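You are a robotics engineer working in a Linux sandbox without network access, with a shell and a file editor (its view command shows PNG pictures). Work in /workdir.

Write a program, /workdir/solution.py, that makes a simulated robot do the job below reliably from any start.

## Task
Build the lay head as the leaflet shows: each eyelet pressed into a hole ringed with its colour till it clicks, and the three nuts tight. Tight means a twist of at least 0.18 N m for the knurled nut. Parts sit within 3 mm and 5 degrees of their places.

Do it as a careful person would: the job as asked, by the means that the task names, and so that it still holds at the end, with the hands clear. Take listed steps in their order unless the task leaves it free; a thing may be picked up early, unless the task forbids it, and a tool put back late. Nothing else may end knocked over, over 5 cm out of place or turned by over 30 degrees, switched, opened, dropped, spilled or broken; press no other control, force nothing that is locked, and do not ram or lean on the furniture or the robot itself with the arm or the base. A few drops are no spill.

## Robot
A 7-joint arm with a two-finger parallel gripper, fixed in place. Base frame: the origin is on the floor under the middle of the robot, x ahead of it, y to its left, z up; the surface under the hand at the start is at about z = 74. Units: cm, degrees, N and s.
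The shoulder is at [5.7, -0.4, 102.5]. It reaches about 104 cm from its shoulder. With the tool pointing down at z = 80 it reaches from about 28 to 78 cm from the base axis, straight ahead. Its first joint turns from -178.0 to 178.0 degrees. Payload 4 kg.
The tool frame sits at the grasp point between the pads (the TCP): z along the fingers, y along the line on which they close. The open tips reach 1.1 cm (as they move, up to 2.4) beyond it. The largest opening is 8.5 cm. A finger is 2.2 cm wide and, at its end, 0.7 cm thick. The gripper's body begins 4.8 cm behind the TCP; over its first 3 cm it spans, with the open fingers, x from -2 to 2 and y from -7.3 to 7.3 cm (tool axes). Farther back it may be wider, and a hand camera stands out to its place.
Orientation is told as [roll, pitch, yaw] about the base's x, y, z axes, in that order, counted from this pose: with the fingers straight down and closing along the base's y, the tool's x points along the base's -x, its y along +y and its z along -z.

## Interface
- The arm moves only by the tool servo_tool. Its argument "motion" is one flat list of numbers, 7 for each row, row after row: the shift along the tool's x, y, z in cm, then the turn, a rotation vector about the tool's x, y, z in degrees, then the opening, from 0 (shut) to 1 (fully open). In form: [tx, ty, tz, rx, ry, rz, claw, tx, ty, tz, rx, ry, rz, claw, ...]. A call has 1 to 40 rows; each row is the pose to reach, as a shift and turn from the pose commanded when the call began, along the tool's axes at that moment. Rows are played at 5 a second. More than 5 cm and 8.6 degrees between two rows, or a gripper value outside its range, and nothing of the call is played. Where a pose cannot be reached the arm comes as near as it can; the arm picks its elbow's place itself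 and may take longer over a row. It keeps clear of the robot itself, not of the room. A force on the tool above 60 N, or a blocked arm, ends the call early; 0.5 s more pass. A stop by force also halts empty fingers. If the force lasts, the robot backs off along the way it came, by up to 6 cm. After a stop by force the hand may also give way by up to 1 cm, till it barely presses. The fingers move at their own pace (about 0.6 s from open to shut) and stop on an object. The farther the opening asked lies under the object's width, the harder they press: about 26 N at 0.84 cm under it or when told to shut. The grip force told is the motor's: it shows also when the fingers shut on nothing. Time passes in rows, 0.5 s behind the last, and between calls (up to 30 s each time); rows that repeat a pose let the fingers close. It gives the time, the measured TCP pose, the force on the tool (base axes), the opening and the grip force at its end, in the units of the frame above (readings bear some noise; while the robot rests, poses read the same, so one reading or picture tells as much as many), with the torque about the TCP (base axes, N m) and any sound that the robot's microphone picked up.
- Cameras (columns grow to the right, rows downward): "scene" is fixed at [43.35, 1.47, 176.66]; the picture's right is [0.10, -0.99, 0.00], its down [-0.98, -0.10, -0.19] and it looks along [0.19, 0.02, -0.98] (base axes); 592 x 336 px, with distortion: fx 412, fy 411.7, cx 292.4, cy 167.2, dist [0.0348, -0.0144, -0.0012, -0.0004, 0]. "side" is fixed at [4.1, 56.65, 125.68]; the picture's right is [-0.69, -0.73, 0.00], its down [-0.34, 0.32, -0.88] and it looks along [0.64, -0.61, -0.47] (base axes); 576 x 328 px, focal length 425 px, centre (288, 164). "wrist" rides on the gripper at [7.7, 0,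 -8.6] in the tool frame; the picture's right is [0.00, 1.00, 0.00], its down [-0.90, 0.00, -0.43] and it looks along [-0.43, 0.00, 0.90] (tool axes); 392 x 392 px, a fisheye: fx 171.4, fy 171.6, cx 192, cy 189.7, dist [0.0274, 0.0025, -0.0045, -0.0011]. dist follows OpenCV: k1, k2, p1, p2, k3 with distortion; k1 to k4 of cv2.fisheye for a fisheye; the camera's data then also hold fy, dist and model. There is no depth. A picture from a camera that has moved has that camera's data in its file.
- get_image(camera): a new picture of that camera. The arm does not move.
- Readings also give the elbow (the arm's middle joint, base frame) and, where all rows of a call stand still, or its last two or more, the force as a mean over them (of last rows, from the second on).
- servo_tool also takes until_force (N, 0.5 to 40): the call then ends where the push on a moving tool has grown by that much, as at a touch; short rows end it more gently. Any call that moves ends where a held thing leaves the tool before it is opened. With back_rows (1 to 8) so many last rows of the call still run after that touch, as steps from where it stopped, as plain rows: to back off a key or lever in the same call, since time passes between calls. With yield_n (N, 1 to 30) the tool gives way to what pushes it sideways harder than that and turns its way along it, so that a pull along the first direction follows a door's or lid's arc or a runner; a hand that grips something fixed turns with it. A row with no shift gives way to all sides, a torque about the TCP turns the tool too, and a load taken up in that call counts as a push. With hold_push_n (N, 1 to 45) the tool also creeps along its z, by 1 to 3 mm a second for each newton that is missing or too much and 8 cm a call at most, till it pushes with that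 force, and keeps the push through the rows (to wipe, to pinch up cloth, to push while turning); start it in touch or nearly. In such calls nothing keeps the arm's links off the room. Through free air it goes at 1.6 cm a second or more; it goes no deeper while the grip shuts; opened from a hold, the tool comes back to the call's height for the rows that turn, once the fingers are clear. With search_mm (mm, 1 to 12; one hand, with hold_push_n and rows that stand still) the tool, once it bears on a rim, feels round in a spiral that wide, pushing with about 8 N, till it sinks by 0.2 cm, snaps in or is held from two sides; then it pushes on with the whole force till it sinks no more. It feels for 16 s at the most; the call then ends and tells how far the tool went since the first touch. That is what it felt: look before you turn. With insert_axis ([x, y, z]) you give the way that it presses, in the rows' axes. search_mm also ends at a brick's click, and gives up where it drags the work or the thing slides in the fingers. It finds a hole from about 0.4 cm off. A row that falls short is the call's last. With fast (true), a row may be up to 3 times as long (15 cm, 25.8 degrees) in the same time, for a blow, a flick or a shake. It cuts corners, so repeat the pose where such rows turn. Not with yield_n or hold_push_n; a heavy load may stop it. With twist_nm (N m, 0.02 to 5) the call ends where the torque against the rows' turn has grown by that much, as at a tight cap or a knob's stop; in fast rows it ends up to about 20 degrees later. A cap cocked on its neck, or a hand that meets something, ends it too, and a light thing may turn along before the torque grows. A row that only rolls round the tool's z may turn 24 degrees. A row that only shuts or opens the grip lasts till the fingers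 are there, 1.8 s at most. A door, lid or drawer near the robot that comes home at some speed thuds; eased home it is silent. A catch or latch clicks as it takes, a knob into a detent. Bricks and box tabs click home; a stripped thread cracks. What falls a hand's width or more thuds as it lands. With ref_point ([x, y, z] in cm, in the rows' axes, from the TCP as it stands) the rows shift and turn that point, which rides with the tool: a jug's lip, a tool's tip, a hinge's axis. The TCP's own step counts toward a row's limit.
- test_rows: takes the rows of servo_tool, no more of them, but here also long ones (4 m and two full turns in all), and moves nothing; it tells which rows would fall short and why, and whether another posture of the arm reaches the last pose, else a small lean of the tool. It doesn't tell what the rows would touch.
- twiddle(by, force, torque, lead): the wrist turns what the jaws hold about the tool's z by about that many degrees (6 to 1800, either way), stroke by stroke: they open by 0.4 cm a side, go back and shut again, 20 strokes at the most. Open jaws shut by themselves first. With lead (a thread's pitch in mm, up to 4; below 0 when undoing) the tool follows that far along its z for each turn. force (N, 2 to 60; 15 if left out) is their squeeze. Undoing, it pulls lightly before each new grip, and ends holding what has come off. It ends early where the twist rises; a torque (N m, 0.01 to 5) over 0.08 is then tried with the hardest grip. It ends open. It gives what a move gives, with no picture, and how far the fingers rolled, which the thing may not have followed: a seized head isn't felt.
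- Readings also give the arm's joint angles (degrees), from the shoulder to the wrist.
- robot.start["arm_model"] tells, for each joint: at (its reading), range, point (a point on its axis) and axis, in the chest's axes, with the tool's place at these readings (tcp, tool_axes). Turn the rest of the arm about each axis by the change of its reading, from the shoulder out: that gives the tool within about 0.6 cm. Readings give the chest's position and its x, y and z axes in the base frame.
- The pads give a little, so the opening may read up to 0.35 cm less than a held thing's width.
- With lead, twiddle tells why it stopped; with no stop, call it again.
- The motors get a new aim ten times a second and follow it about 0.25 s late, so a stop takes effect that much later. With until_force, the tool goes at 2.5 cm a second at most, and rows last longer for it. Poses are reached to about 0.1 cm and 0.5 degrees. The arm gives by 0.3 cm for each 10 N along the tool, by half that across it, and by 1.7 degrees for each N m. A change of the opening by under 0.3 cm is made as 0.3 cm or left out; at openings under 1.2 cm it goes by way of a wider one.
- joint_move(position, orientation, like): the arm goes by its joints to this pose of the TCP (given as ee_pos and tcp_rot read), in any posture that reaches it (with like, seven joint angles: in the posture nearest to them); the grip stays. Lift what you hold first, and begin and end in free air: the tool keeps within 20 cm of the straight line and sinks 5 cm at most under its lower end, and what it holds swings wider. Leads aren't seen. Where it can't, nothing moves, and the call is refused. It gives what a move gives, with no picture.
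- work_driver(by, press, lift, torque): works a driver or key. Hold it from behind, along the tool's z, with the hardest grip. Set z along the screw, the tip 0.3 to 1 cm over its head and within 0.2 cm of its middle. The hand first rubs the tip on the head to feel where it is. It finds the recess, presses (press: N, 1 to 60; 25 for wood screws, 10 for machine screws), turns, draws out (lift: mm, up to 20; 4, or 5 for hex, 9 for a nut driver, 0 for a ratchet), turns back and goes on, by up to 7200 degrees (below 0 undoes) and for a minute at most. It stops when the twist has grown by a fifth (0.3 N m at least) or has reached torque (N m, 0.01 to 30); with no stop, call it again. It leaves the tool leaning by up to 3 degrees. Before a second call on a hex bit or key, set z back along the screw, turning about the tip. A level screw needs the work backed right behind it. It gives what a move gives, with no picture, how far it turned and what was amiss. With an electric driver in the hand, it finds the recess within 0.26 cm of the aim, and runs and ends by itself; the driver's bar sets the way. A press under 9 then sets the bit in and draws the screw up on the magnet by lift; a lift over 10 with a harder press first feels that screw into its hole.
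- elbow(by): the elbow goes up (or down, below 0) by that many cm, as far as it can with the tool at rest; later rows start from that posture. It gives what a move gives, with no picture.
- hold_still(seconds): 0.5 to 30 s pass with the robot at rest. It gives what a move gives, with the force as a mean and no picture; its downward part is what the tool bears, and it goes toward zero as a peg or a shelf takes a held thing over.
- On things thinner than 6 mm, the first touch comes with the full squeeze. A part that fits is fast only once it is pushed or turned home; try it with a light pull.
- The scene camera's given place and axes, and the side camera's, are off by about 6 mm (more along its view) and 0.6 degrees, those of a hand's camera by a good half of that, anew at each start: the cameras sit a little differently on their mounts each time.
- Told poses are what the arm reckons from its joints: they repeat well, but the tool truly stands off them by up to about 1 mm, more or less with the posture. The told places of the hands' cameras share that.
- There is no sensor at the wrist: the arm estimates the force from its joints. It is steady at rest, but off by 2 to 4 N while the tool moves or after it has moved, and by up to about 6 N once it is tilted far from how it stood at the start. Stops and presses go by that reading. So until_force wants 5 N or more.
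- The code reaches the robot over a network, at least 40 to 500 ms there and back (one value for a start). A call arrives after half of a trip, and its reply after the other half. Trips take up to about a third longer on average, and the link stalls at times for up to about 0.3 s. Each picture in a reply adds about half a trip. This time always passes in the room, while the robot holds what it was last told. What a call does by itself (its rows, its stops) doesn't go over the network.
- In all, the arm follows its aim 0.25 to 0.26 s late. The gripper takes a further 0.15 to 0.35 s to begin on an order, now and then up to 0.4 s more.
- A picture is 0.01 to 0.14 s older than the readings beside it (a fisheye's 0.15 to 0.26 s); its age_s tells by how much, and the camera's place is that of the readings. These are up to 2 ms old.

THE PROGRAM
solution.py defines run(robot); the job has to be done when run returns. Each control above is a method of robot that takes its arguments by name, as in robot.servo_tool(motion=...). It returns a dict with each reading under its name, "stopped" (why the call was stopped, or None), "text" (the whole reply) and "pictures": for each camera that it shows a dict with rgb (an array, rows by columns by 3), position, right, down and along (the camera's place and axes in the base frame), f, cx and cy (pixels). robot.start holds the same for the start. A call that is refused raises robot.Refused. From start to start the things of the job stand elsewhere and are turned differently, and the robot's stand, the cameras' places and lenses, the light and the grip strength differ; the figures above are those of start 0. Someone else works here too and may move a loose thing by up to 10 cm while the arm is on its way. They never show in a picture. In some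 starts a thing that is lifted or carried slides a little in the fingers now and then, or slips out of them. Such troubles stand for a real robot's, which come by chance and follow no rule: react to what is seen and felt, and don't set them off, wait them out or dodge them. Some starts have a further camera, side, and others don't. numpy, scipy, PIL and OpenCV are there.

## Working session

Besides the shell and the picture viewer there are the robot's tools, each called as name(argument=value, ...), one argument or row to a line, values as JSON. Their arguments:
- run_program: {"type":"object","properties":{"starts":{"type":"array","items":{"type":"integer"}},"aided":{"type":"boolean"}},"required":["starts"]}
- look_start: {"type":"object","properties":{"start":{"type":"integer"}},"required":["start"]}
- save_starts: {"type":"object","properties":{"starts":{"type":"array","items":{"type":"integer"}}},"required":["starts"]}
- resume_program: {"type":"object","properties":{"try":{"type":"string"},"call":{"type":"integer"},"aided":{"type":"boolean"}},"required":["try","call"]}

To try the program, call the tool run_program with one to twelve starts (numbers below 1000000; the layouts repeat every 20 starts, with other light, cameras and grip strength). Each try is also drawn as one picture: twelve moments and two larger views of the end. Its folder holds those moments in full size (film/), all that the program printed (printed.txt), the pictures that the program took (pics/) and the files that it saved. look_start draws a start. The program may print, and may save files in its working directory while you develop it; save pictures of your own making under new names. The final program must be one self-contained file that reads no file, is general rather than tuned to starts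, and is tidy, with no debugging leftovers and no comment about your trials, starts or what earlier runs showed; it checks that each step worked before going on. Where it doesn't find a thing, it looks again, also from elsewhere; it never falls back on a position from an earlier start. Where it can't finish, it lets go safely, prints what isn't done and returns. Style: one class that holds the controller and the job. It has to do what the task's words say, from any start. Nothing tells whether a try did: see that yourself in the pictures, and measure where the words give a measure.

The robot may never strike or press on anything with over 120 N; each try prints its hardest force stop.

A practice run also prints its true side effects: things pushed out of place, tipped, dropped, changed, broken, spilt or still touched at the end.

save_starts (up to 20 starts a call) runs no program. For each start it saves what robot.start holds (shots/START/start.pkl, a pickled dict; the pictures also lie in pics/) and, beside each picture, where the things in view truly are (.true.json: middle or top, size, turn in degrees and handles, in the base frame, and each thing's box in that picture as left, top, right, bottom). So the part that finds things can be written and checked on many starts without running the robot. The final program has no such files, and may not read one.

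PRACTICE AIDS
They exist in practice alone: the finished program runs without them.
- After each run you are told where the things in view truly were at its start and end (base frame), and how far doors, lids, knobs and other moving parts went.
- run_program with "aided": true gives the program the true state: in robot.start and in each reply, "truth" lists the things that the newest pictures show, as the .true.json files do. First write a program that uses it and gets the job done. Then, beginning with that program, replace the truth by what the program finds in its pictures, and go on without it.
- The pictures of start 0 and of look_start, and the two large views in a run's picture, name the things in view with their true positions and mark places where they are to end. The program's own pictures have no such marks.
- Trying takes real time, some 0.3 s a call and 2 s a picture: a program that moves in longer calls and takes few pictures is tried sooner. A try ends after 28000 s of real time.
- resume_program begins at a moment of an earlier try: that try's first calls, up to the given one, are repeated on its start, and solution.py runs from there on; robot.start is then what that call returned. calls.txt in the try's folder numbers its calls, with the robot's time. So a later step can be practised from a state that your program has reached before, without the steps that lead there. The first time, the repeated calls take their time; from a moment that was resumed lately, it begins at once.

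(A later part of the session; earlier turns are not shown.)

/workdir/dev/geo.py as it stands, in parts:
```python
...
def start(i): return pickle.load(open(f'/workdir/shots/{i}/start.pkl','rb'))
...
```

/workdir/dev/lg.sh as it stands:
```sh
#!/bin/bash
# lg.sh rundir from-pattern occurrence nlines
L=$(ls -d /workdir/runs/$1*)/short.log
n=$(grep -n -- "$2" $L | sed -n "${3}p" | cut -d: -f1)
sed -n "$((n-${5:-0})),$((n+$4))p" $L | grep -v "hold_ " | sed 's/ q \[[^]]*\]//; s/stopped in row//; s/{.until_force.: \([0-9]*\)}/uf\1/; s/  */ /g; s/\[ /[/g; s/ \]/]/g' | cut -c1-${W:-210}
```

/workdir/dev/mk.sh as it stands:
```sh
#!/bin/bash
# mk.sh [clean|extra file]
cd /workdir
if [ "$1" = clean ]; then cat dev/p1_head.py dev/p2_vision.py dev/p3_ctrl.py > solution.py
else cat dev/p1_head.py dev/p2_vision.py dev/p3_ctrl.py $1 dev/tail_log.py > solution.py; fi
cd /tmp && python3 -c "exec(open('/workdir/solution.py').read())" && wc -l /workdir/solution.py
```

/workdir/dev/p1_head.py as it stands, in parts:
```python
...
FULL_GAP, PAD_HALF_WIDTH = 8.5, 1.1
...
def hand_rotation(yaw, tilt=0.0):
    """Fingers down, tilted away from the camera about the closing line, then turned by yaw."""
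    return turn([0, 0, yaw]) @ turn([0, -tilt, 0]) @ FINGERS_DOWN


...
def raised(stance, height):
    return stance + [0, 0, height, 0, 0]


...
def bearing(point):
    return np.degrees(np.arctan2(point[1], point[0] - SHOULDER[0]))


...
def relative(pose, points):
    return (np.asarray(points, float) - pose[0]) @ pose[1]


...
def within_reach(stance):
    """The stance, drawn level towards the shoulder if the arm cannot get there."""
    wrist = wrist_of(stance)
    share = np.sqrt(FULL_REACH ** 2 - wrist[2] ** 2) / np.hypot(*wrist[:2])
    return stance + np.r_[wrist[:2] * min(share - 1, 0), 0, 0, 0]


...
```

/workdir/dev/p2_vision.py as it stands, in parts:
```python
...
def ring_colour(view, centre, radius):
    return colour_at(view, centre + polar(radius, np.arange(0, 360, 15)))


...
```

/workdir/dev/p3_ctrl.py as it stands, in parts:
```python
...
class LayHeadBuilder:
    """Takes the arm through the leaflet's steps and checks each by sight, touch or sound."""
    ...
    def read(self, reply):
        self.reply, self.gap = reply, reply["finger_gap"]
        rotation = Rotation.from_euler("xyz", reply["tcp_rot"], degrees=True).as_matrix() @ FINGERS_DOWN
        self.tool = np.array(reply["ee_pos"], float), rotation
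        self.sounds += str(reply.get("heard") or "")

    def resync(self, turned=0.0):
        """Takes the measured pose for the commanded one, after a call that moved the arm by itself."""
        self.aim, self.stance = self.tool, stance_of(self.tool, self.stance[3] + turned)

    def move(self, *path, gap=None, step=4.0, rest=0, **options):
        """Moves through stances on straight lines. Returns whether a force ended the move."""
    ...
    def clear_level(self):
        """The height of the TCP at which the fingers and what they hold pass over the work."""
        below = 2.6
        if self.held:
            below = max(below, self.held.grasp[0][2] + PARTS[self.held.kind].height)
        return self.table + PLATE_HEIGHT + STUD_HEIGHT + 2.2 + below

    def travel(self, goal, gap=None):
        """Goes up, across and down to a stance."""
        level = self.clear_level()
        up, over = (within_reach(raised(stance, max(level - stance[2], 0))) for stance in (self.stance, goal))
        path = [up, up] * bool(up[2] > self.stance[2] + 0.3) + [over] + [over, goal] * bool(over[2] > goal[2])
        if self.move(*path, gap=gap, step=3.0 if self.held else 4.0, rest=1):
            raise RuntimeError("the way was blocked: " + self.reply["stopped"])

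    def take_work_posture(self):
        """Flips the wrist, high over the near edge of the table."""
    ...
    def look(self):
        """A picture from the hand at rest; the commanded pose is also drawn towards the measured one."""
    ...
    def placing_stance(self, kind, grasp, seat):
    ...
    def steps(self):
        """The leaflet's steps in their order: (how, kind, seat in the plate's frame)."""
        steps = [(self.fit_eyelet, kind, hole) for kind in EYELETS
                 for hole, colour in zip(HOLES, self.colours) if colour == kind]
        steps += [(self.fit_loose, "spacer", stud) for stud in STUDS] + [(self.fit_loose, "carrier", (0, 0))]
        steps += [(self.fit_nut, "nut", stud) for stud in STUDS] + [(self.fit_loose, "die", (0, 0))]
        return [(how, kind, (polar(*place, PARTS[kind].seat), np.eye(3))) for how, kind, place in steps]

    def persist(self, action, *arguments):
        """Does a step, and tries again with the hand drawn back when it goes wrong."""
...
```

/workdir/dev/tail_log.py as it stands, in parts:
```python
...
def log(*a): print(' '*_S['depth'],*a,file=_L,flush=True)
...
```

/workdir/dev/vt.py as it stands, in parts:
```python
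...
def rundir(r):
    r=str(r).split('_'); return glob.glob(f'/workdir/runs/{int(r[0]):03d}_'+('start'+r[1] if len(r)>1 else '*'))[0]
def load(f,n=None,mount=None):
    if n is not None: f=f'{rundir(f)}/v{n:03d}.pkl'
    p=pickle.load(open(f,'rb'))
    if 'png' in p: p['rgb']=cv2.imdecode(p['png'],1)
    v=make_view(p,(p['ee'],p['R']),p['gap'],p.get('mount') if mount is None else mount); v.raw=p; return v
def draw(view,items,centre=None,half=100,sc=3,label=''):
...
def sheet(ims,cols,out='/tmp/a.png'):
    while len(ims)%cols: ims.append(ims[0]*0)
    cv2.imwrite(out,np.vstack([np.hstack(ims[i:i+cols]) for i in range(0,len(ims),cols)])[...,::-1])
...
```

View /workdir/runs/017_start13/film.png

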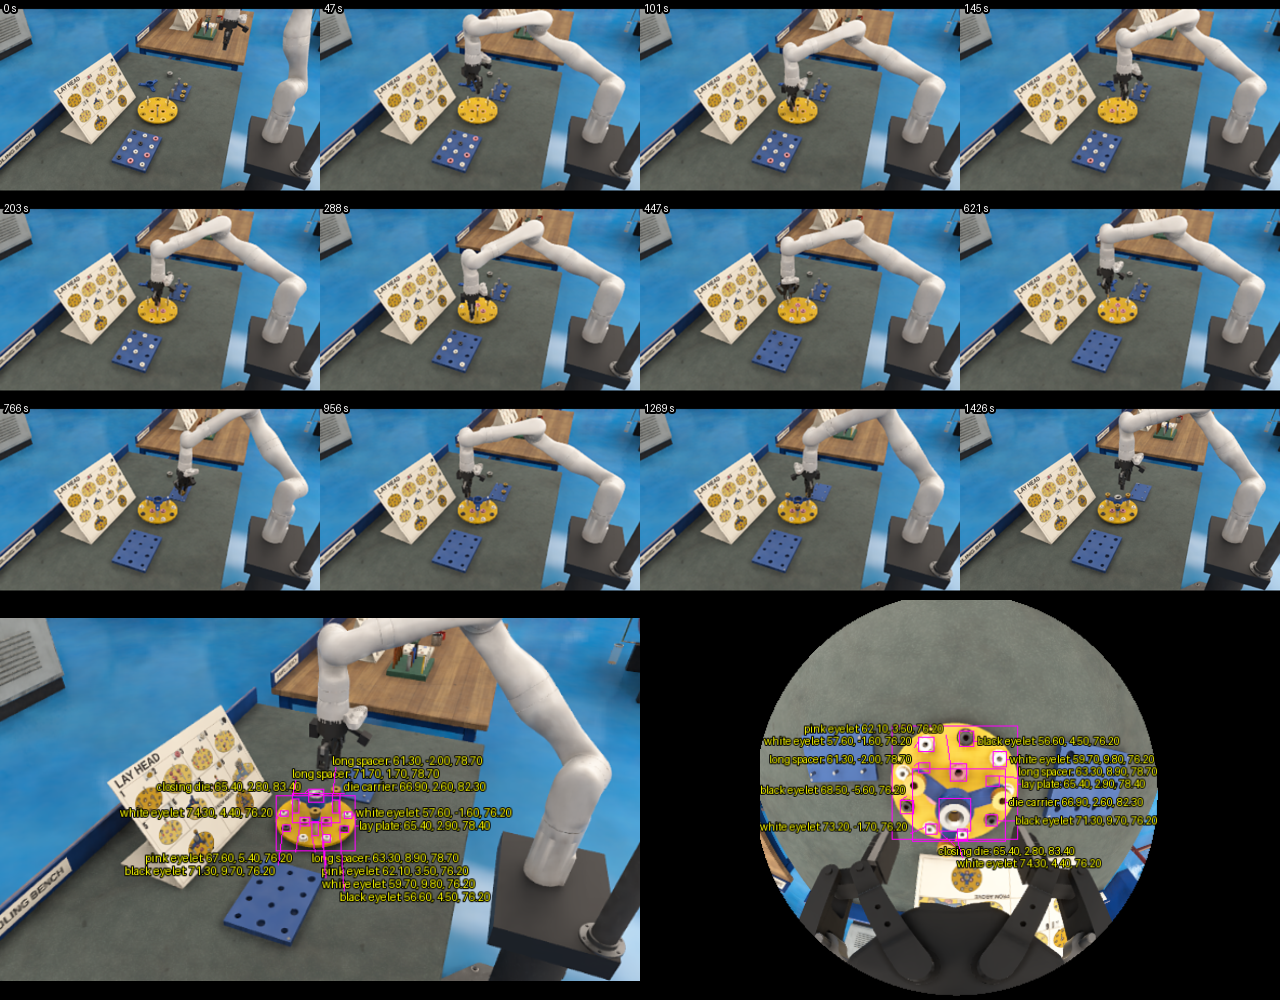

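```bash
cd /workdir; W=230 dev/lg.sh 017_start13 "! line_up" 1 40 22
```

```text
 > spot spacer P([-3.2 -5.54 5.],[0. 0. 0.]) 
 < find fit(P([61.96 -26.59 79.84],[0. 0. 0.]),q=0.80,n=0)
 < picking_stance [61.96 -26.59 79.86 -25. -0.]
 #431 servo 667.0 [61.96 -26.6 87.51] [0.0, -0.1, -25.0] e [-0. -0.01 -0.04] F [0.9, 1.3, 0.0] Mz 0.1 g 2.88 0.1 
 #433 PIC v069
 > notice view 
 < spot [fit(P([61.95 -26.61 79.85],[0. 0. 0.]),q=0.93,n=0),view]
 > close_in fit(P([61.95 -26.61 79.85],[0. 0. 0.]),q=0.93,n=0) view P([-3.2 -5.54 5.],[0. 0. 0.]) 
 < picking_stance [61.95 -26.61 79.87 -25. -0.]
 #434 servo 670.1 [61.92 -26.63 85.85] [0.0, 0.1, -25.0] e [-0.03 -0.02 -0.02] F [0.9, 1.2, 0.7] Mz 0.05 g 2.88 0.0 
 #435 servo 671.9 [61.98 -26.63 83.46] [0.0, 0.1, -25.0] e [0.03 -0.02 -0.01] F [-0.3, 1.4, 0.8] Mz 0.16 g 2.88 0.0 uf10 
 #437 PIC v070
 > dbg [-0.12 0.06 0.19] 0.87 0.80 
 < close_in [61.99 -26.64 79.87 -25. -0.]
 #438 servo 673.9 [61.96 -26.58 82.82] [0.0, 0.1, -25.0] e [-0.03 0.06 -0.05] F [0.3, 1.0, 1.1] Mz 0.12 g 2.88 0.1 
 #439 servo 676.1 [62.01 -26.62 79.85] [0.0, 0.1, -25.0] e [0.02 0.02 -0.02] F [0.0, 0.8, 1.3] Mz 0.14 g 2.88 0.0 uf6 
 #440 servo 677.9 [62.01 -26.62 79.84] [0.0, 0.1, -25.0] e [0.02 0.02 -0.03] F [-0.07, 0.76, 1.38] Mz 0.14 g 1.48 36.4 
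 #441 servo 679.5 [62. -26.62 82.38] [0.0, 0.1, -25.0] e [0.01 0.02 0.01] F [-0.5, 1.9, 0.5] Mz 0.0 g 1.48 35.5 
 > line_up P([-3.2 -5.54 5.],[0. 0. 0.]) 
 #442 servo 682.0 [61.54 -12.36 89.99] [0.0, 0.0, -10.3] e [0.25 -10.25 0.05] F [-0.2, 2.3, 2.0] Mz -0.05 g 0.0 29.1 10: the held thing left the tool; the commanded pose is now the measured one {'heard': 'thud'}
 ! line_up RuntimeError('the part slipped out of the fingers')
 ! insert RuntimeError('the part slipped out of the fingers')
 > draw_back 
 #443 servo 683.5 [61.55 -12.37 90.01] [0.1, 0.1, -10.3] e [0.01 -0.01 0.02] F [-0.27, 2.44, 1.88] Mz 0.0 g 1.01 0.0 
 #444 servo 684.3 [61.55 -12.37 90.] [0.1, 0.1, -10.3] e [0.01 -0.01 0.01] F [-0.29, 2.44, 1.88] Mz 0.0 g 1.01 0.1 
 > insert spacer P([-3.2 -5.54 5.],[0. 0. 0.]) 0.60 
 > take spacer P([-3.2 -5.54 5.],[0. 0. 0.]) 
 > spot spacer P([-3.2 -5.54 5.],[0. 0. 0.]) 
 #445 servo 686.2 [64.95 -19.18 92.06] [0.0, -11.9, -17.8] e [-0.02 -0.02 0.01] F [-0.6, 1.4, 1.3] Mz 0.12 g 8.53 0.0 
 #447 PIC v071
 > notice view 
 < find fit(P([61.68 -17.27 79.85],[0. 0. 0.]),q=0.82,n=0)
 < picking_stance [61.68 -17.27 79.86 -15. -0.]
 #448 servo 689.8 [61.68 -17.21 87.56] [0.0, 0.2, -15.1] e [0. 0.06 0.01] F [0.4, 2.3, 0.8] Mz 0.21 g 2.77 0.1 
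 #450 PIC v072
 > notice view 
 < spot [fit(P([61.69 -17.22 79.84],[0. 0. 0.]),q=0.93,n=0),view]
 > close_in fit(P([61.69 -17.22 79.84],[0. 0. 0.]),q=0.93,n=0) view P([-3.2 -5.54 5.],[0. 0. 0.]) 
 < picking_stance [61.69 -17.22 79.86 -15. -0.]
 #451 servo 693.0 [61.64 -17.25 85.84] [-0.1, 0.2, -15.1] e [-0.05 -0.03 -0.02] F [-0.8, 2.0, 0.4] Mz 0.12 g 2.77 0.1 
 #452 servo 694.7 [61.69 -17.18 83.44] [0.0, 0.2, -15.1] e [0. 0.04 -0.02] F [-0.9, 1.2, 1.2] Mz 0.09 g 2.77 0.1 uf10 
 #454 PIC v073
 > dbg [-0.03 0.01 0.03] 0.90 0.88 
 < close_in [61.71 -17.23 79.86 -15. -0.]
 #455 servo 696.8 [61.68 -17.2 82.85] [-0.1, 0.2, -15.1] e [-0.03 0.03 -0.01] F [0.0, 1.6, 2.1] Mz 0.2 g 2.77 0.0 
 #456 servo 699.0 [61.68 -17.2 79.86] [0.0, 0.2, -15.1] e [-0.03 0.03 -0.] F [0.4, 1.1, 0.1] Mz 0.16 g 2.77 0.1 uf6 
 #457 servo 700.7 [61.68 -17.2 79.87] [0.0, 0.2, -15.1] e [-0.03 0.03 0.01] F [0.48, 1.13, 0.16] Mz 0.16 g 1.48 36.0 
 #458 servo 702.3 [61.68 -17.27 82.39] [0.0, 0.2, -15.1] e [-0.03 -0.04 0.03] F [0.2, 0.9, 0.5] Mz 0.05 g 1.48 36.4 
 > line_up P([-3.2 -5.54 5.],[0. 0. 0.]) 
 #459 servo 705.1 [61.23 -2.06 89.94] [-0.2, 0.1, 0.1] e [-0. 0.05 -0.04] F [0.9, 1.8, 0.9] Mz 0.13 g 1.48 35.5 
 #461 PIC v074
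 < track_held fit(P([61.29 -2.12 89.93],[-0.2 0.1 15.1]),q=0.82,n=0)
 < fit_plate fit(P([65.47 2.75 76.25],[0. 0. -10.4]),q=0.98,n=0)
 < track_plate 0.05
 #462 servo 707.3 [61.27 -2.12 89.02] [-0.2, 0.1, 0.0] e [-0.01 -0. 0.05] F [0.5, 1.6, 1.3] Mz 0.05 g 1.48 35.8 
 #463 servo 708.3 [61.3 -2.09 88.46] [-0.2, 0.1, 0.1] e [0.02 0.03 -0.02] F [-0.3, 1.1, 0.9] Mz 0.14 g 1.48 36.0 uf10 
```

```bash
cd /workdir; cat > dev/x_drop.py <<'EOF'


def run(robot):
    b = LayHeadBuilder(robot)
    b.take_work_posture()
    b.persist(b.prepare)
    rng = np.random.default_rng(int(b.plate[0][0] * 100))
    for how, kind, seat in b.steps():
        try:
            b.persist(b.take, kind, seat)
        except RuntimeError as e:
            log('SKIP', kind, e); continue
        goal = b.placing_stance(kind, b.held.grasp, seat)
        level = b.clear_level()
        up = within_reach(raised(b.stance, level - b.stance[2]))
        goal = within_reach(raised(goal, level - goal[2]))
        try:
            b.move(up, step=3.0, rest=1)
            f = rng.uniform(0.1, 1.0)
            n = int(np.ceil(np.linalg.norm((goal - up)[:3]) / 3))
            n = max(n, int(np.ceil(np.linalg.norm((goal - up)[3:]) / 7)))
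            st = list(np.linspace(up, goal, n + 1)[1:]) + [goal] * 2
            k = int(f * (n - 1))
            rows = [[*relative(b.aim, s[:3]), *Rotation.from_matrix(b.aim[1].T @ hand_rotation(*s[3:])).as_rotvec(degrees=True),
                     0 if i < k else min(1, (b.gap + 0.6) / FULL_GAP)] for i, s in enumerate(st)]
            b.held = None
            b.read(robot.servo_tool(motion=np.ravel(rows).tolist())); b.resync()
            point = st[min(k + 1, len(st) - 1)][:3]
        except RuntimeError as e:
            point = b.tool[0]
        log('DROP', kind, point, 'first view', _S['n'])
        for yaw in (-70, 0, 70):
            b.travel(within_reach(np.array([point[0], point[1], b.clear_level(), bearing(point) * 0.3 + yaw, 0.0])), gap=FULL_GAP)
            b.look()
        b.stock = [i for i in b.stock]
EOF
dev/mk.sh dev/x_drop.py
```

```text
1214 /workdir/solution.py
```

run_program(
  starts=[0,11],
  aided=true,
)

```text
start 0: the program ran to its end; ended at 728 s after 494 calls; force stops 0; side effects: none; picture: runs/018_start0/film.png
truly, at the start (base frame, cm): lay plate middle [63.4, 4.6, 78.4], turned -107.0 degrees; die carrier middle [74.7, -20.1, 75.1], turned -91.0 degrees; closing die middle [59.5, -32.5, 75.4], turned -90.0 degrees; long spacer middle [62.0, -13.5, 77.3], turned -90.0 degrees; long spacer middle [62.0, -20.0, 77.3], turned -90.0 degrees; long spacer middle [62.0, -26.5, 77.3], turned -90.0 degrees; pink eyelet middle [58.5, 34.8, 75.6], turned -90.0 degrees; pink eyelet middle [64.1, 40.2, 75.6], turned -90.0 degrees; pink eyelet middle [58.5, 24.0, 75.6], turned -90.0 degrees; black eyelet middle [64.1, 29.4, 75.6], turned -90.0 degrees; white eyelet middle [69.7, 34.8, 75.6], turned -90.0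 degrees; white eyelet middle [58.5, 40.2, 75.6], turned -90.0 degrees; black eyelet middle [69.7, 24.0, 75.6], turned -90.0 degrees; white eyelet middle [58.5, 29.4, 75.6], turned -90.0 degrees; white eyelet middle [64.1, 34.8, 75.6], turned -90.0 degrees; black eyelet middle [69.7, 40.2, 75.6], turned -90.0 degrees
truly, at the end (base frame, cm): lay plate middle [63.4, 4.6, 78.4], turned -107.0 degrees; die carrier middle [67.9, -2.2, 78.1], turned -100.0 degrees; closing die middle [58.3, -33.3, 75.4], turned -49.0 degrees; long spacer middle [66.3, -12.0, 74.7], turned 9.0 degrees; long spacer middle [61.6, -7.7, 76.5], turned -84.0 degrees; long spacer middle [56.2, -6.4, 74.7], turned 104.0 degrees; pink eyelet middle [59.2, 18.1, 74.8], turned 42.0 degrees; pink eyelet middle [64.3, 8.8, 77.0], turned -113.0 degrees; pink eyelet middle [64.2, 11.9, 77.3], turned -126.0 degrees; black eyelet middle [64.5, 27.4, 76.5], turned 142.0 degrees; white eyelet middle [84.2, -14.1, 74.8], turned 86.0 degrees; white eyelet middle [61.1, 38.5, 76.5], turned -73.0 degrees; black eyelet middle [62.3, 18.6, 74.9], turned -83.0 degrees; white eyelet middle [70.6, 14.5, 75.1], turned -24.0 degrees; white eyelet middle [61.3, 23.6, 76.5], turned -117.0 degrees; black eyelet middle [66.9, 9.4, 77.0], turned -129.0 degrees
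Trying again: the nut is not where it was seen

start 11: the program ran to its end; ended at 791 s after 487 calls; force stops 0; side effects: none; picture: runs/018_start11/film.png
truly, at the start (base frame, cm): lay plate middle [65.3, 5.5, 78.4], turned -97.0 degrees; die carrier middle [74.3, -18.7, 75.1], turned -93.0 degrees; closing die middle [79.4, -34.7, 75.4], turned -126.0 degrees; long spacer middle [62.0, -13.5, 77.3], turned -90.0 degrees; long spacer middle [62.0, -20.0, 77.3], turned -90.0 degrees; long spacer middle [62.0, -26.5, 77.3], turned -90.0 degrees; pink eyelet middle [58.5, 34.8, 75.6], turned -90.0 degrees; pink eyelet middle [64.1, 40.2, 75.6], turned -90.0 degrees; pink eyelet middle [58.5, 24.0, 75.6], turned -90.0 degrees; black eyelet middle [64.1, 29.4, 75.6], turned -90.0 degrees; white eyelet middle [69.7, 34.8, 75.6], turned -90.0 degrees; white eyelet middle [58.5, 40.2, 75.6], turned -90.0 degrees; black eyelet middle [69.7, 24.0, 75.6], turned -90.0 degrees; white eyelet middle [58.5, 29.4, 75.6], turned -90.0 degrees; white eyelet middle [64.1, 34.8, 75.6], turned -90.0 degrees; black eyelet middle [69.7, 40.2, 75.6], turned -90.0 degrees
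truly, at the end (base frame, cm): lay plate middle [65.3, 5.5, 78.4], turned -97.0 degrees; die carrier middle [72.6, -8.4, 76.0], turned -93.0 degrees; closing die middle [65.9, 4.4, 77.6], turned -97.0 degrees; long spacer middle [63.2, -7.4, 74.7], turned -97.0 degrees; long spacer middle [62.5, -4.0, 76.9], turned 165.0 degrees; long spacer middle [60.3, -20.4, 75.5], turned 147.0 degrees; pink eyelet middle [60.7, 19.0, 74.8], turned -87.0 degrees; pink eyelet middle [67.0, 24.6, 76.5], turned -138.0 degrees; pink eyelet middle [64.7, 14.5, 77.0], turned 3.0 degrees; black eyelet middle [68.8, 18.0, 74.9], turned -115.0 degrees; white eyelet middle [72.3, 15.9, 74.8], turned -170.0 degrees; white eyelet middle [58.7, 32.3, 76.5], turned -95.0 degrees; black eyelet middle [61.8, 13.7, 77.0], turned -92.0 degrees; white eyelet middle [56.3, 18.6, 75.1], turned -54.0 degrees; white eyelet middle [59.1, 3.0, 77.1], turned -132.0 degrees; black eyelet middle [69.7, 40.2, 75.6], turned -105.0 degrees
```

```bash
cd /workdir/dev; grep -h "DROP\|SKIP" ../runs/018_start0/short.log; echo; grep -h "DROP\|SKIP" ../runs/018_start11/short.log; python3 - <<'EOF'
exec(open('vt.py').read().split("if __name__")[0])
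v=load('18_0',14); print(v.raw['truth'][:3] if isinstance(v.raw['truth'],list) else v.raw['truth'])
import re
for r in ('18_0','18_11'):
    ims=[]
    for l in open(rundir(r)+'/short.log'):
        m=re.match(r'\s*DROP (\w+) \[(.*)\] first view (\d+)',l)
        if m:
            p=np.array(m[2].split(),float); n=int(m[3]); v=load(r,n+1)
            ims.append(draw(v,[],centre=[p[0],p[1],76],half=70,sc=2,label=f'{m[1]} {n+1}'))
    sheet(ims,5,f'/tmp/{r}.png')
EOF
```

```text
 DROP pink [64.73  9.35 88.27] first view 15
 DROP pink [59.27 20.17 88.24] first view 20
 DROP pink [64.13  7.26 88.28] first view 25
 DROP white [68.15 12.39 88.22] first view 30
 DROP white [64.3  16.14 88.29] first view 35
 DROP white [58.44 31.75 88.36] first view 40
 DROP white [60.32 20.71 88.27] first view 45
 DROP white [61.87  4.75 88.26] first view 50
 DROP white [70.47 -0.62 88.4 ] first view 55
 DROP black [66.54 21.43 88.29] first view 60
 DROP black [64.04 17.7  88.27] first view 65
 DROP black [66.17  7.63 88.4 ] first view 70
 DROP spacer [65.71 -5.37 89.88] first view 75
 DROP spacer [61.9  -6.   89.95] first view 80
 DROP spacer [59.81 -8.7  89.9 ] first view 85
 DROP carrier [65.47 -0.89 87.9 ] first view 90
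 DROP nut [60.74 -8.55 88.23] first view 95
 DROP nut [60.39 -0.21 88.3 ] first view 102
 DROP nut [58.65  0.17 88.26] first view 107
 DROP die [ 60.7  -21.07  88.77] first view 112

 DROP pink [64.87 12.66 88.36] first view 15
 DROP pink [60.28 20.31 88.41] first view 20
 DROP pink [65.34 22.67 88.32] first view 25
 DROP white [63.73 21.98 88.35] first view 30
 DROP white [64.92 14.43 88.41] first view 35
 DROP white [58.86 28.9  88.41] first view 40
 DROP white [57.81  0.59 88.34] first view 45
 DROP white [66.8  15.78 88.4 ] first view 50
 DROP white [71.15 20.78 88.42] first view 55
 DROP black [68.59 18.18 88.37] first view 60
 DROP black [61.46 13.09 88.38] first view 65
 DROP black [69.31 31.36 88.56] first view 70
 DROP spacer [66.17 -5.8  89.99] first view 75
 DROP spacer [62.55 -0.08 89.94] first view 80
 DROP spacer [ 61.8  -14.63  89.94] first view 85
 DROP carrier [68.66 -5.3  87.98] first view 90
 DROP nut [65.2  -3.89 88.38] first view 95
 DROP nut [61.91  5.92 88.32] first view 100
 DROP nut [ 59.46 -16.02  88.37] first view 105
 DROP die [64.61  5.38 89.11] first view 110
[{'name': 'lay plate', 'centre': [63.4, 4.6, 78.4], 'size': [22.0, 22.0, 8.8], 'yaw': -107.0, 'tilt': 0, 'foot_top_z': [74.0, 82.7]}, {'name': 'die carrier', 'centre': [74.7, -20.1, 75.1], 'size': [13.4, 11.9, 2.2], 'yaw': -91.0, 'tilt': 0, 'foot_top_z': [74.0, 76.2]}, {'name': 'closing die', 'centre': [59.5, -32.5, 75.4], 'size': [4.0, 4.0, 2.8], 'yaw': -90.0, 'tilt': 0, 'foot_top_z': [74.0, 76.8]}]
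```

View /tmp/18_0.png

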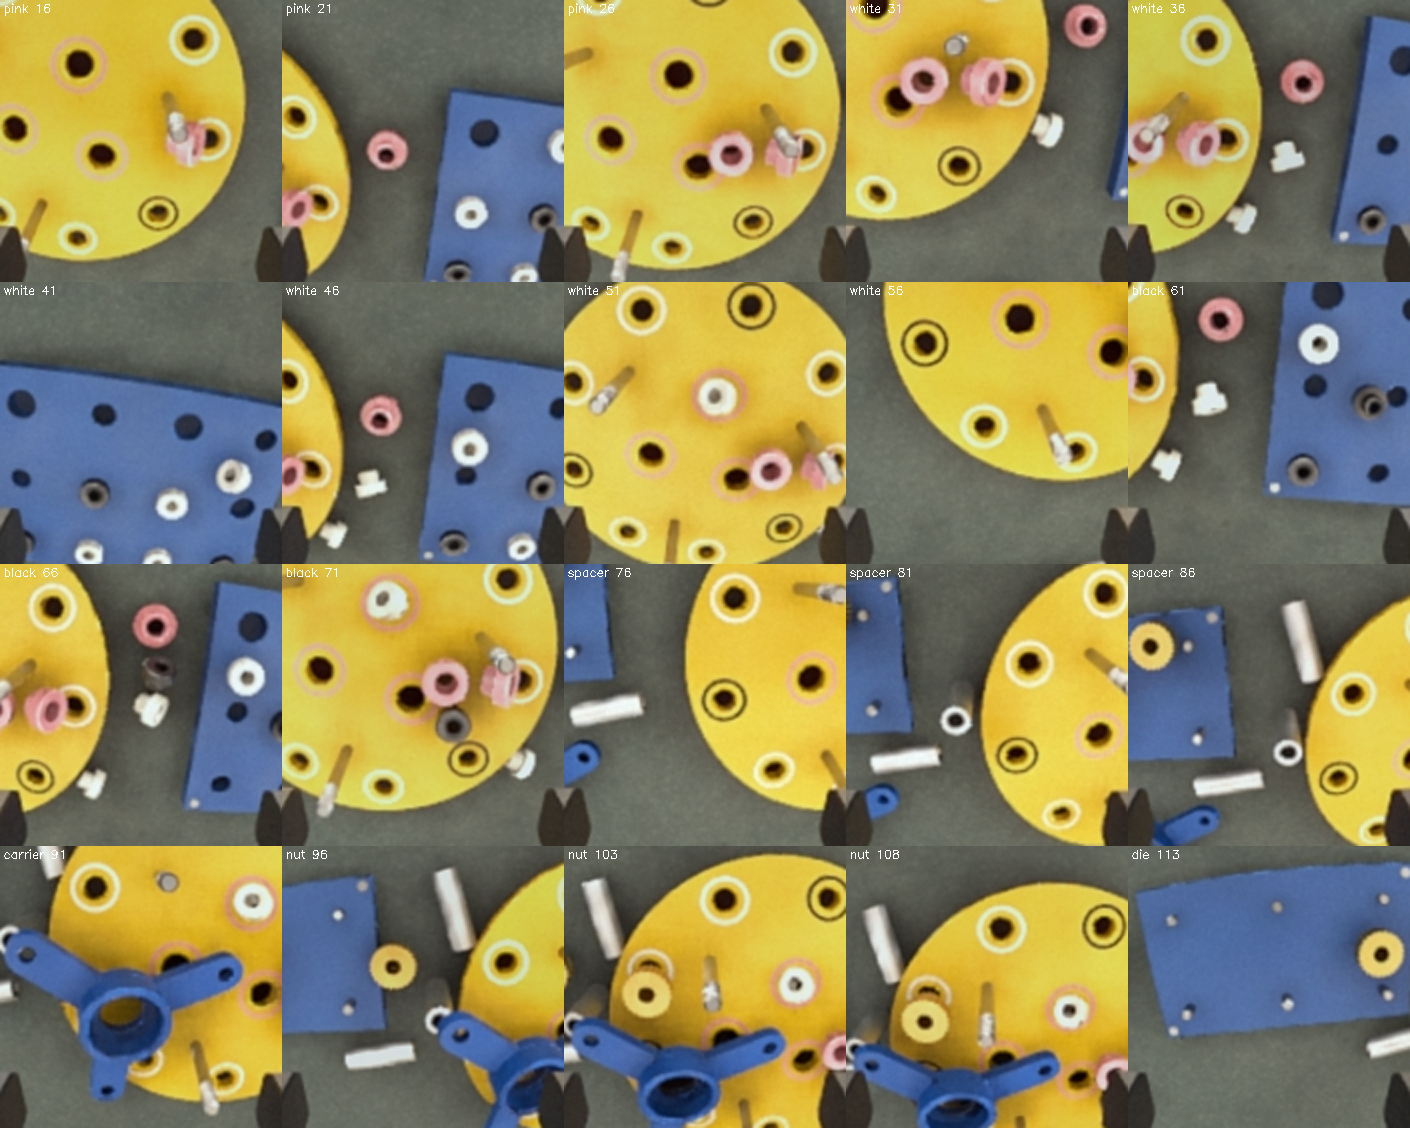

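```bash
cd /workdir/dev; python3 - <<'EOF'
exec(open('vt.py').read().split("if __name__")[0])
for r in ('18_0','18_11'):
    n=len(glob.glob(rundir(r)+'/v*.pkl'))
    seen={}
    for k in range(n-12,n):
        for t in load(r,k).raw['truth']: seen[(t['name'],tuple(np.round(t['centre'],0)))]=t
    for t in seen.values(): print(r,t['name'],t['centre'],t['size'],t['yaw'],t['tilt'],{k:v for k,v in t.items() if k not in('name','centre','size','yaw','tilt','foot_top_z')})
EOF
```

```text
18_0 lay plate [63.4, 4.6, 78.4] [22.0, 22.0, 8.8] -107.0 0 {}
18_0 die carrier [67.9, -2.2, 78.1] [13.4, 11.9, 2.2] -100.0 15 {}
18_0 closing die [59.5, -32.5, 75.4] [4.0, 4.0, 2.8] -90.0 0 {}
18_0 long spacer [66.3, -12.0, 74.7] [1.6, 1.6, 5.0] 9.0 90 {}
18_0 long spacer [61.6, -7.7, 76.5] [1.6, 1.6, 5.0] -84.0 0 {}
18_0 long spacer [56.2, -6.4, 74.7] [1.6, 1.6, 5.0] 104.0 90 {}
18_0 pink eyelet [59.2, 18.1, 74.8] [2.6, 2.6, 1.7] 42.0 180 {}
18_0 pink eyelet [64.3, 8.8, 77.0] [2.6, 2.6, 1.7] -113.0 0 {}
18_0 pink eyelet [64.2, 11.9, 77.3] [2.6, 2.6, 1.7] -126.0 61 {}
18_0 black eyelet [64.5, 27.4, 76.5] [2.1, 2.1, 1.7] 142.0 180 {}
18_0 white eyelet [84.2, -14.1, 74.8] [2.1, 2.1, 1.7] 86.0 180 {}
18_0 white eyelet [61.1, 38.5, 76.5] [2.1, 2.1, 1.7] -73.0 63 {}
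18_0 black eyelet [62.3, 18.6, 74.9] [2.1, 2.1, 1.7] -83.0 64 {}
18_0 white eyelet [70.6, 14.5, 75.1] [2.1, 2.1, 1.7] -24.0 90 {}
18_0 white eyelet [61.3, 23.6, 76.5] [2.1, 2.1, 1.7] -117.0 0 {}
18_0 black eyelet [66.9, 9.4, 77.0] [2.1, 2.1, 1.7] -129.0 0 {}
18_0 closing die [58.3, -33.3, 75.4] [4.0, 4.0, 2.8] -49.0 180 {}
18_11 lay plate [65.3, 5.5, 78.4] [22.0, 22.0, 8.8] -97.0 0 {}
18_11 die carrier [72.6, -8.4, 76.0] [13.4, 11.9, 2.2] -93.0 16 {}
18_11 closing die [79.4, -34.7, 75.4] [4.0, 4.0, 2.8] -126.0 0 {}
18_11 long spacer [62.4, -9.0, 74.7] [1.6, 1.6, 5.0] -69.0 90 {}
18_11 long spacer [62.5, -4.0, 76.9] [1.6, 1.6, 5.0] 165.0 90 {}
18_11 long spacer [60.3, -20.4, 75.5] [1.6, 1.6, 5.0] 147.0 90 {}
18_11 pink eyelet [60.7, 19.0, 74.8] [2.6, 2.6, 1.7] -87.0 0 {}
18_11 pink eyelet [67.0, 24.6, 76.5] [2.6, 2.6, 1.7] -138.0 180 {}
18_11 pink eyelet [64.7, 14.5, 77.0] [2.6, 2.6, 1.7] 3.0 40 {}
18_11 black eyelet [68.8, 18.0, 74.9] [2.1, 2.1, 1.7] -115.0 63 {}
18_11 white eyelet [72.3, 15.9, 74.8] [2.1, 2.1, 1.7] -170.0 180 {}
18_11 white eyelet [58.7, 32.3, 76.5] [2.1, 2.1, 1.7] -95.0 63 {}
18_11 black eyelet [61.8, 13.7, 77.0] [2.1, 2.1, 1.7] -92.0 0 {}
18_11 white eyelet [56.3, 18.6, 75.1] [2.1, 2.1, 1.7] -54.0 90 {}
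18_11 white eyelet [59.1, 3.0, 77.1] [2.1, 2.1, 1.7] -132.0 63 {}
18_11 black eyelet [69.7, 40.2, 75.6] [2.1, 2.1, 1.7] -105.0 0 {}
18_11 long spacer [63.2, -7.4, 74.7] [1.6, 1.6, 5.0] -97.0 90 {}
18_11 closing die [65.9, 4.4, 77.6] [4.0, 4.0, 2.8] -97.0 0 {}
```

View /tmp/18_11.png

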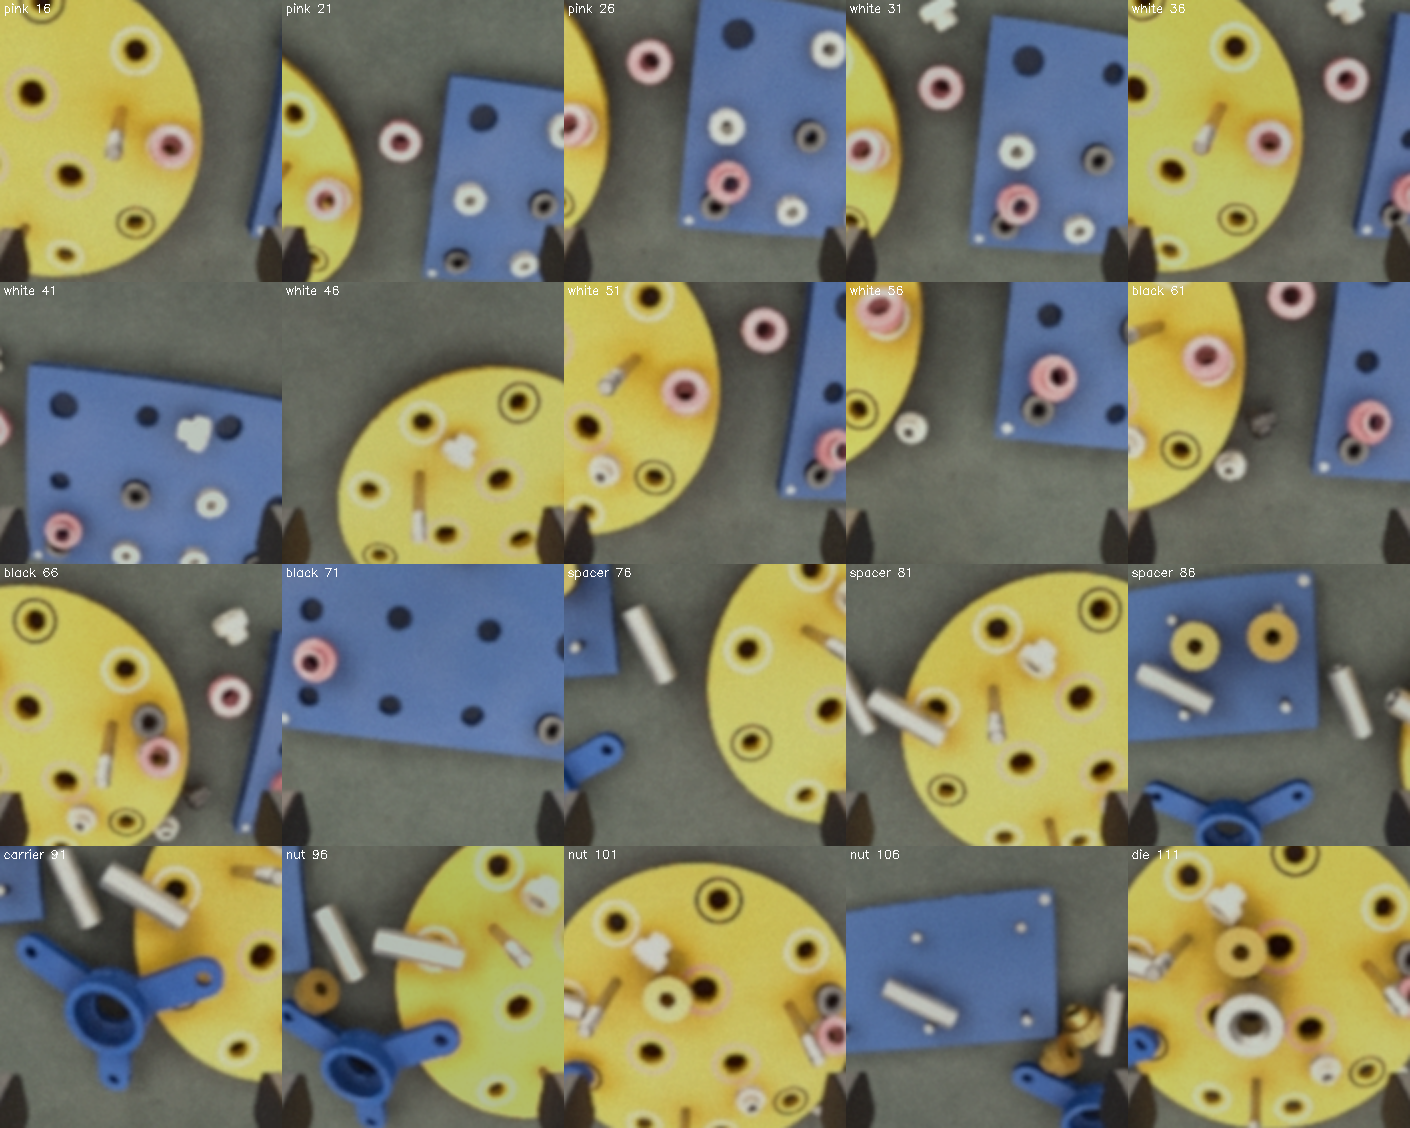

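```bash
cd /workdir/dev; python3 - <<'EOF'
exec(open('vt.py').read().split("if __name__")[0])
ims=[]
for r,n,c in [('18_0',112,(58.3,-33.3,75.4)),('18_11',110,(65.9,4.4,77.6)),('18_11',60,(68.8,18,74.9)),('18_11',105,(64,-10,75)),('18_11',50,(72.3,15.9,74.8)),('18_11',100,(63,6,77))]:
    for k in range(3):
        v=load(r,n+k); ims.append(draw(v,[],centre=c,half=32,sc=4,label=f'{r} {n+k}'))
ims=[ims[3*j+i] for i in range(3) for j in range(6)]
sheet(ims,6)
EOF
python3 - <<'EOF'
import pickle,glob
s=pickle.load(open(sorted(glob.glob('/workdir/shots/*/start.pkl'))[0],'rb'))
print([j['range'] for j in s['arm_model']['joints']] if 'joints' in s['arm_model'] else s['arm_model'])
EOF
grep -h "servo" /workdir/runs/018_start0/short.log | sed -n '60,63p' | cut -c1-220
```

```text
{'at': [-33.81, 21.8, -61.93, 82.99, 19.15, 86.55, 152.49], 'range': [[-175.0, 175.0], [-126.0, 126.0], [-175.0, 175.0], [2.0, 145.0], [-175.0, 175.0], [-117.0, 117.0], [-175.0, 175.0]], 'point': [[6.0, 0.0, -12.84], [5.7, -0.45, 0.0], [11.84, -5.32, 19.53], [18.06, -9.13, 39.28], [36.25, 1.02, 38.23], [45.62, 5.92, 37.6], [45.61, 5.94, 20.85]], 'axis': [[0.0, 0.0, 1.0], [0.5564, 0.8309, 0.0], [-0.3086, 0.2066, -0.9285], [-0.4189, 0.8468, 0.3277], [-0.8853, -0.4612, 0.0601], [-0.462, 0.8869, 0.0002], [0.0001, -0.0002, 1.0]], 'slides': [False, False, False, False, False, False, False], 'tcp': [45.61, 5.94, 6.65], 'tool_axes': [[-1.0, -0.0001, 0.0001], [-0.0001, 1.0, 0.0002], [-0.0001, 0.0002, -1.0]]}
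  #121 servo 187.2 [58.51 29.36 80.61] [0.2, 0.2, 29.9] e [ 0.08 -0.02 -0.01] F [1.4, 0.2, -1.0] Mz -0.19 g 2.08 25.6 q [   3   71  -70   67 -115  -80  -35]   
 #122 servo 188.6 [58.51 29.41 88.18] [0.2, 0.3, 29.9] e [ 0.08  0.03 -0.04] F [2.1, -0.4, -0.8] Mz -0.13 g 2.08 25.1 q [   4   66  -73   63 -119  -87  -32]   
 #123 servo 191.6 [72.26  5.08 88.2 ] [0.1, 0.4, 9.7] e [-0.06 -0.03 -0.02] F [1.86, -0.31, -0.33] Mz -0.07 g 2.67 0.0 q [ -12   70  -70   41 -118  -93  -16]   
 #124 servo 194.5 [68.19 12.39 87.46] [0.1, -0.5, -66.5] e [ 0.04  0.   -0.04] F [1.7, 0.0, -1.0] Mz -0.04 g 8.51 0.0 q [  -9   64  -61   54 -127  -84 -104]   
```

View /tmp/a.png

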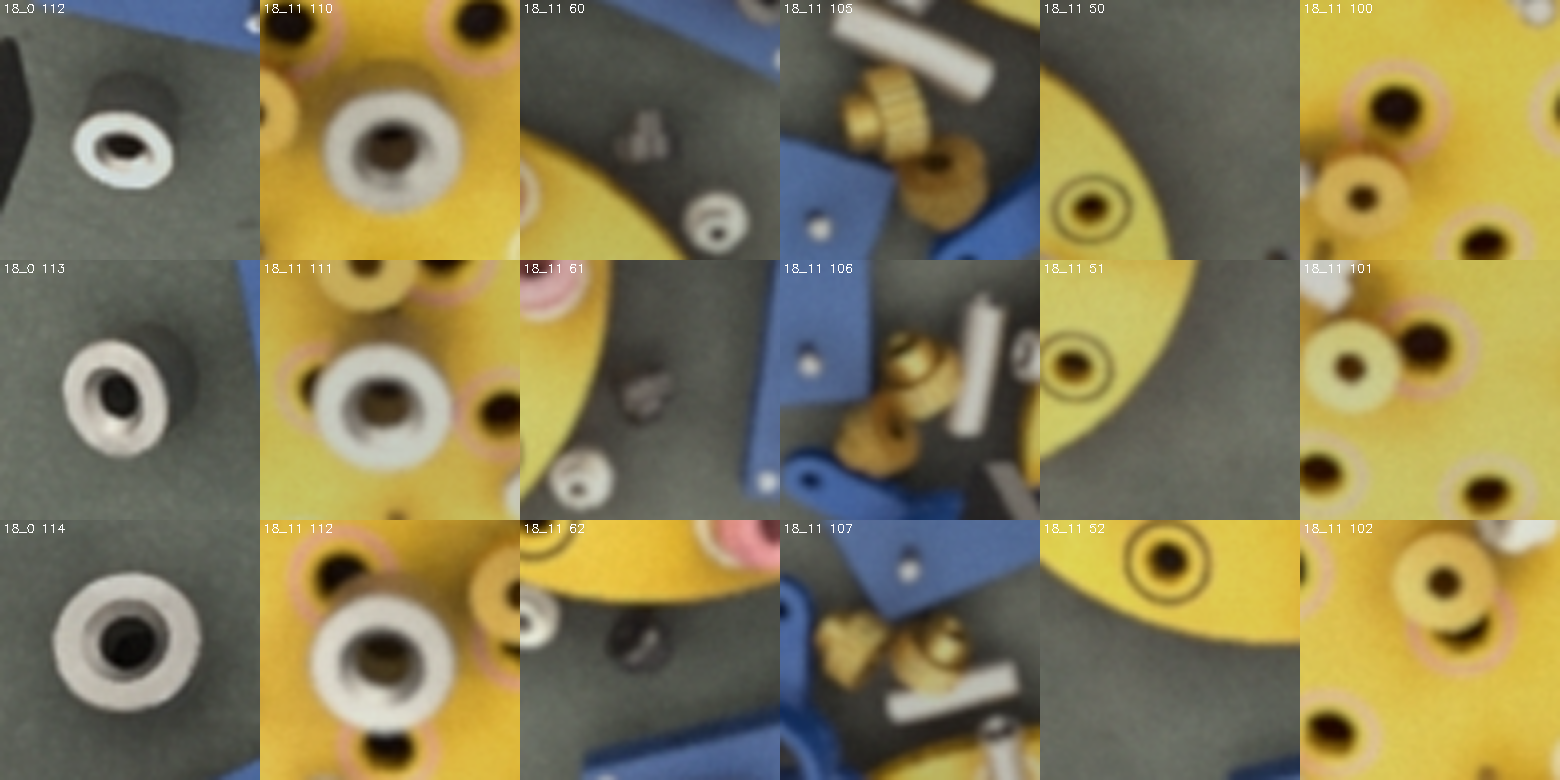

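```bash
cd /workdir/dev; python3 - <<'EOF'
exec(open('vt.py').read().split("if __name__")[0])
for n in (110,111,112,113,114):
    v=load('18_0',n); print(n,[(t['centre'],t['tilt'],t['yaw']) for t in v.raw['truth'] if 'closing' in t['name']])
ims=[]
for r,n,c in [('18_0',110,(59.5,-32.5,76.8)),('18_0',111,(59.5,-32.5,76.8)),('18_0',113,(58.3,-33.3,76.8)),('18_0',114,(58.3,-33.3,76.8))]:
    v=load(r,n); ims.append(draw(v,[],centre=c,half=32,sc=4,label=f'{r} {n}'))
    print([ring_colour(v,np.array(c),x)[1].round() for x in np.arange(0.2,2.3,0.15)])
sheet(ims,4)
EOF
W=200 ./lg.sh 018_start0 "DROP die" 1 1 8
```

```text
110 [([59.5, -32.5, 75.4], 0, -90.0)]
111 [([59.5, -32.5, 75.4], 0, -90.0)]
112 [([58.3, -33.3, 75.4], 180, -49.0)]
113 [([58.3, -33.3, 75.4], 180, -49.0)]
114 [([58.3, -33.3, 75.4], 180, -49.0)]
[np.float32(28.0), np.float32(23.0), np.float32(30.0), np.float32(52.0), np.float32(115.0), np.float32(119.0), np.float32(132.0), np.float32(178.0), np.float32(195.0), np.float32(193.0), np.float32(193.0), np.float32(172.0), np.float32(119.0), np.float32(85.0)]
[np.float32(25.0), np.float32(23.0), np.float32(24.0), np.float32(47.0), np.float32(124.0), np.float32(120.0), np.float32(121.0), np.float32(162.0), np.float32(174.0), np.float32(174.0), np.float32(178.0), np.float32(175.0), np.float32(116.0), np.float32(88.0)]
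[np.float32(30.0), np.float32(31.0), np.float32(50.0), np.float32(99.0), np.float32(120.0), np.float32(118.0), np.float32(129.0), np.float32(179.0), np.float32(198.0), np.float32(200.0), np.float32(197.0), np.float32(189.0), np.float32(130.0), np.float32(100.0)]
[np.float32(23.0), np.float32(26.0), np.float32(25.0), np.float32(43.0), np.float32(105.0), np.float32(112.0), np.float32(126.0), np.float32(180.0), np.float32(187.0), np.float32(187.0), np.float32(188.0), np.float32(172.0), np.float32(99.0), np.float32(84.0)]
 > dbg [-0.03 0.01 0.01] 0.97 0.99 
 < close_in [59.49 -32.47 77.82 -30. -0.]
 #479 servo 705.2 [59.61 -32.48 79.62] [0.1, -0.1, -29.8] e [0.12 -0.01 0.] F [1.1, 0.9, 0.3] Mz -0.05 g 5.25 0.0 
 #480 servo 706.7 [59.55 -32.52 77.77] [0.1, 0.0, -29.8] e [0.06 -0.05 -0.05] F [1.8, 0.7, 0.1] Mz 0.04 g 5.25 0.0 uf6 
 #481 servo 708.7 [59.56 -32.53 77.86] [0.1, 0.0, -29.8] e [0.07 -0.06 0.04] F [1.9, 0.49, -0.14] Mz 0.0 g 3.96 26.4 
 #482 servo 710.3 [59.57 -32.43 80.31] [0.1, 0.0, -29.8] e [0.08 0.04 -0.01] F [2.0, 0.6, -4.1] Mz -0.1 g 3.96 25.7 
 #483 servo 711.7 [59.56 -32.46 88.8] [0.0, 0.0, -29.8] e [0.07 0.01 0.03] F [0.7, -0.2, -3.1] Mz -0.19 g 3.96 25.5 
 #484 servo 715.2 [63.43 4.6 88.79] [-0.3, 0.0, 4.9] e [0.01 0.01 0.02] F [1.02, 0.5, 0.54] Mz -0.12 g 4.52 0.0 {'heard': 'thud'}
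 DROP die [60.7 -21.07 88.77] first view 112
 #485 servo 718.4 [60.74 -21.09 87.33] [0.0, 0.1, -76.1] e [0.04 -0.02 -0.17] F [1.7, 1.3, 0.7] Mz -0.02 g 8.51 0.0 
```

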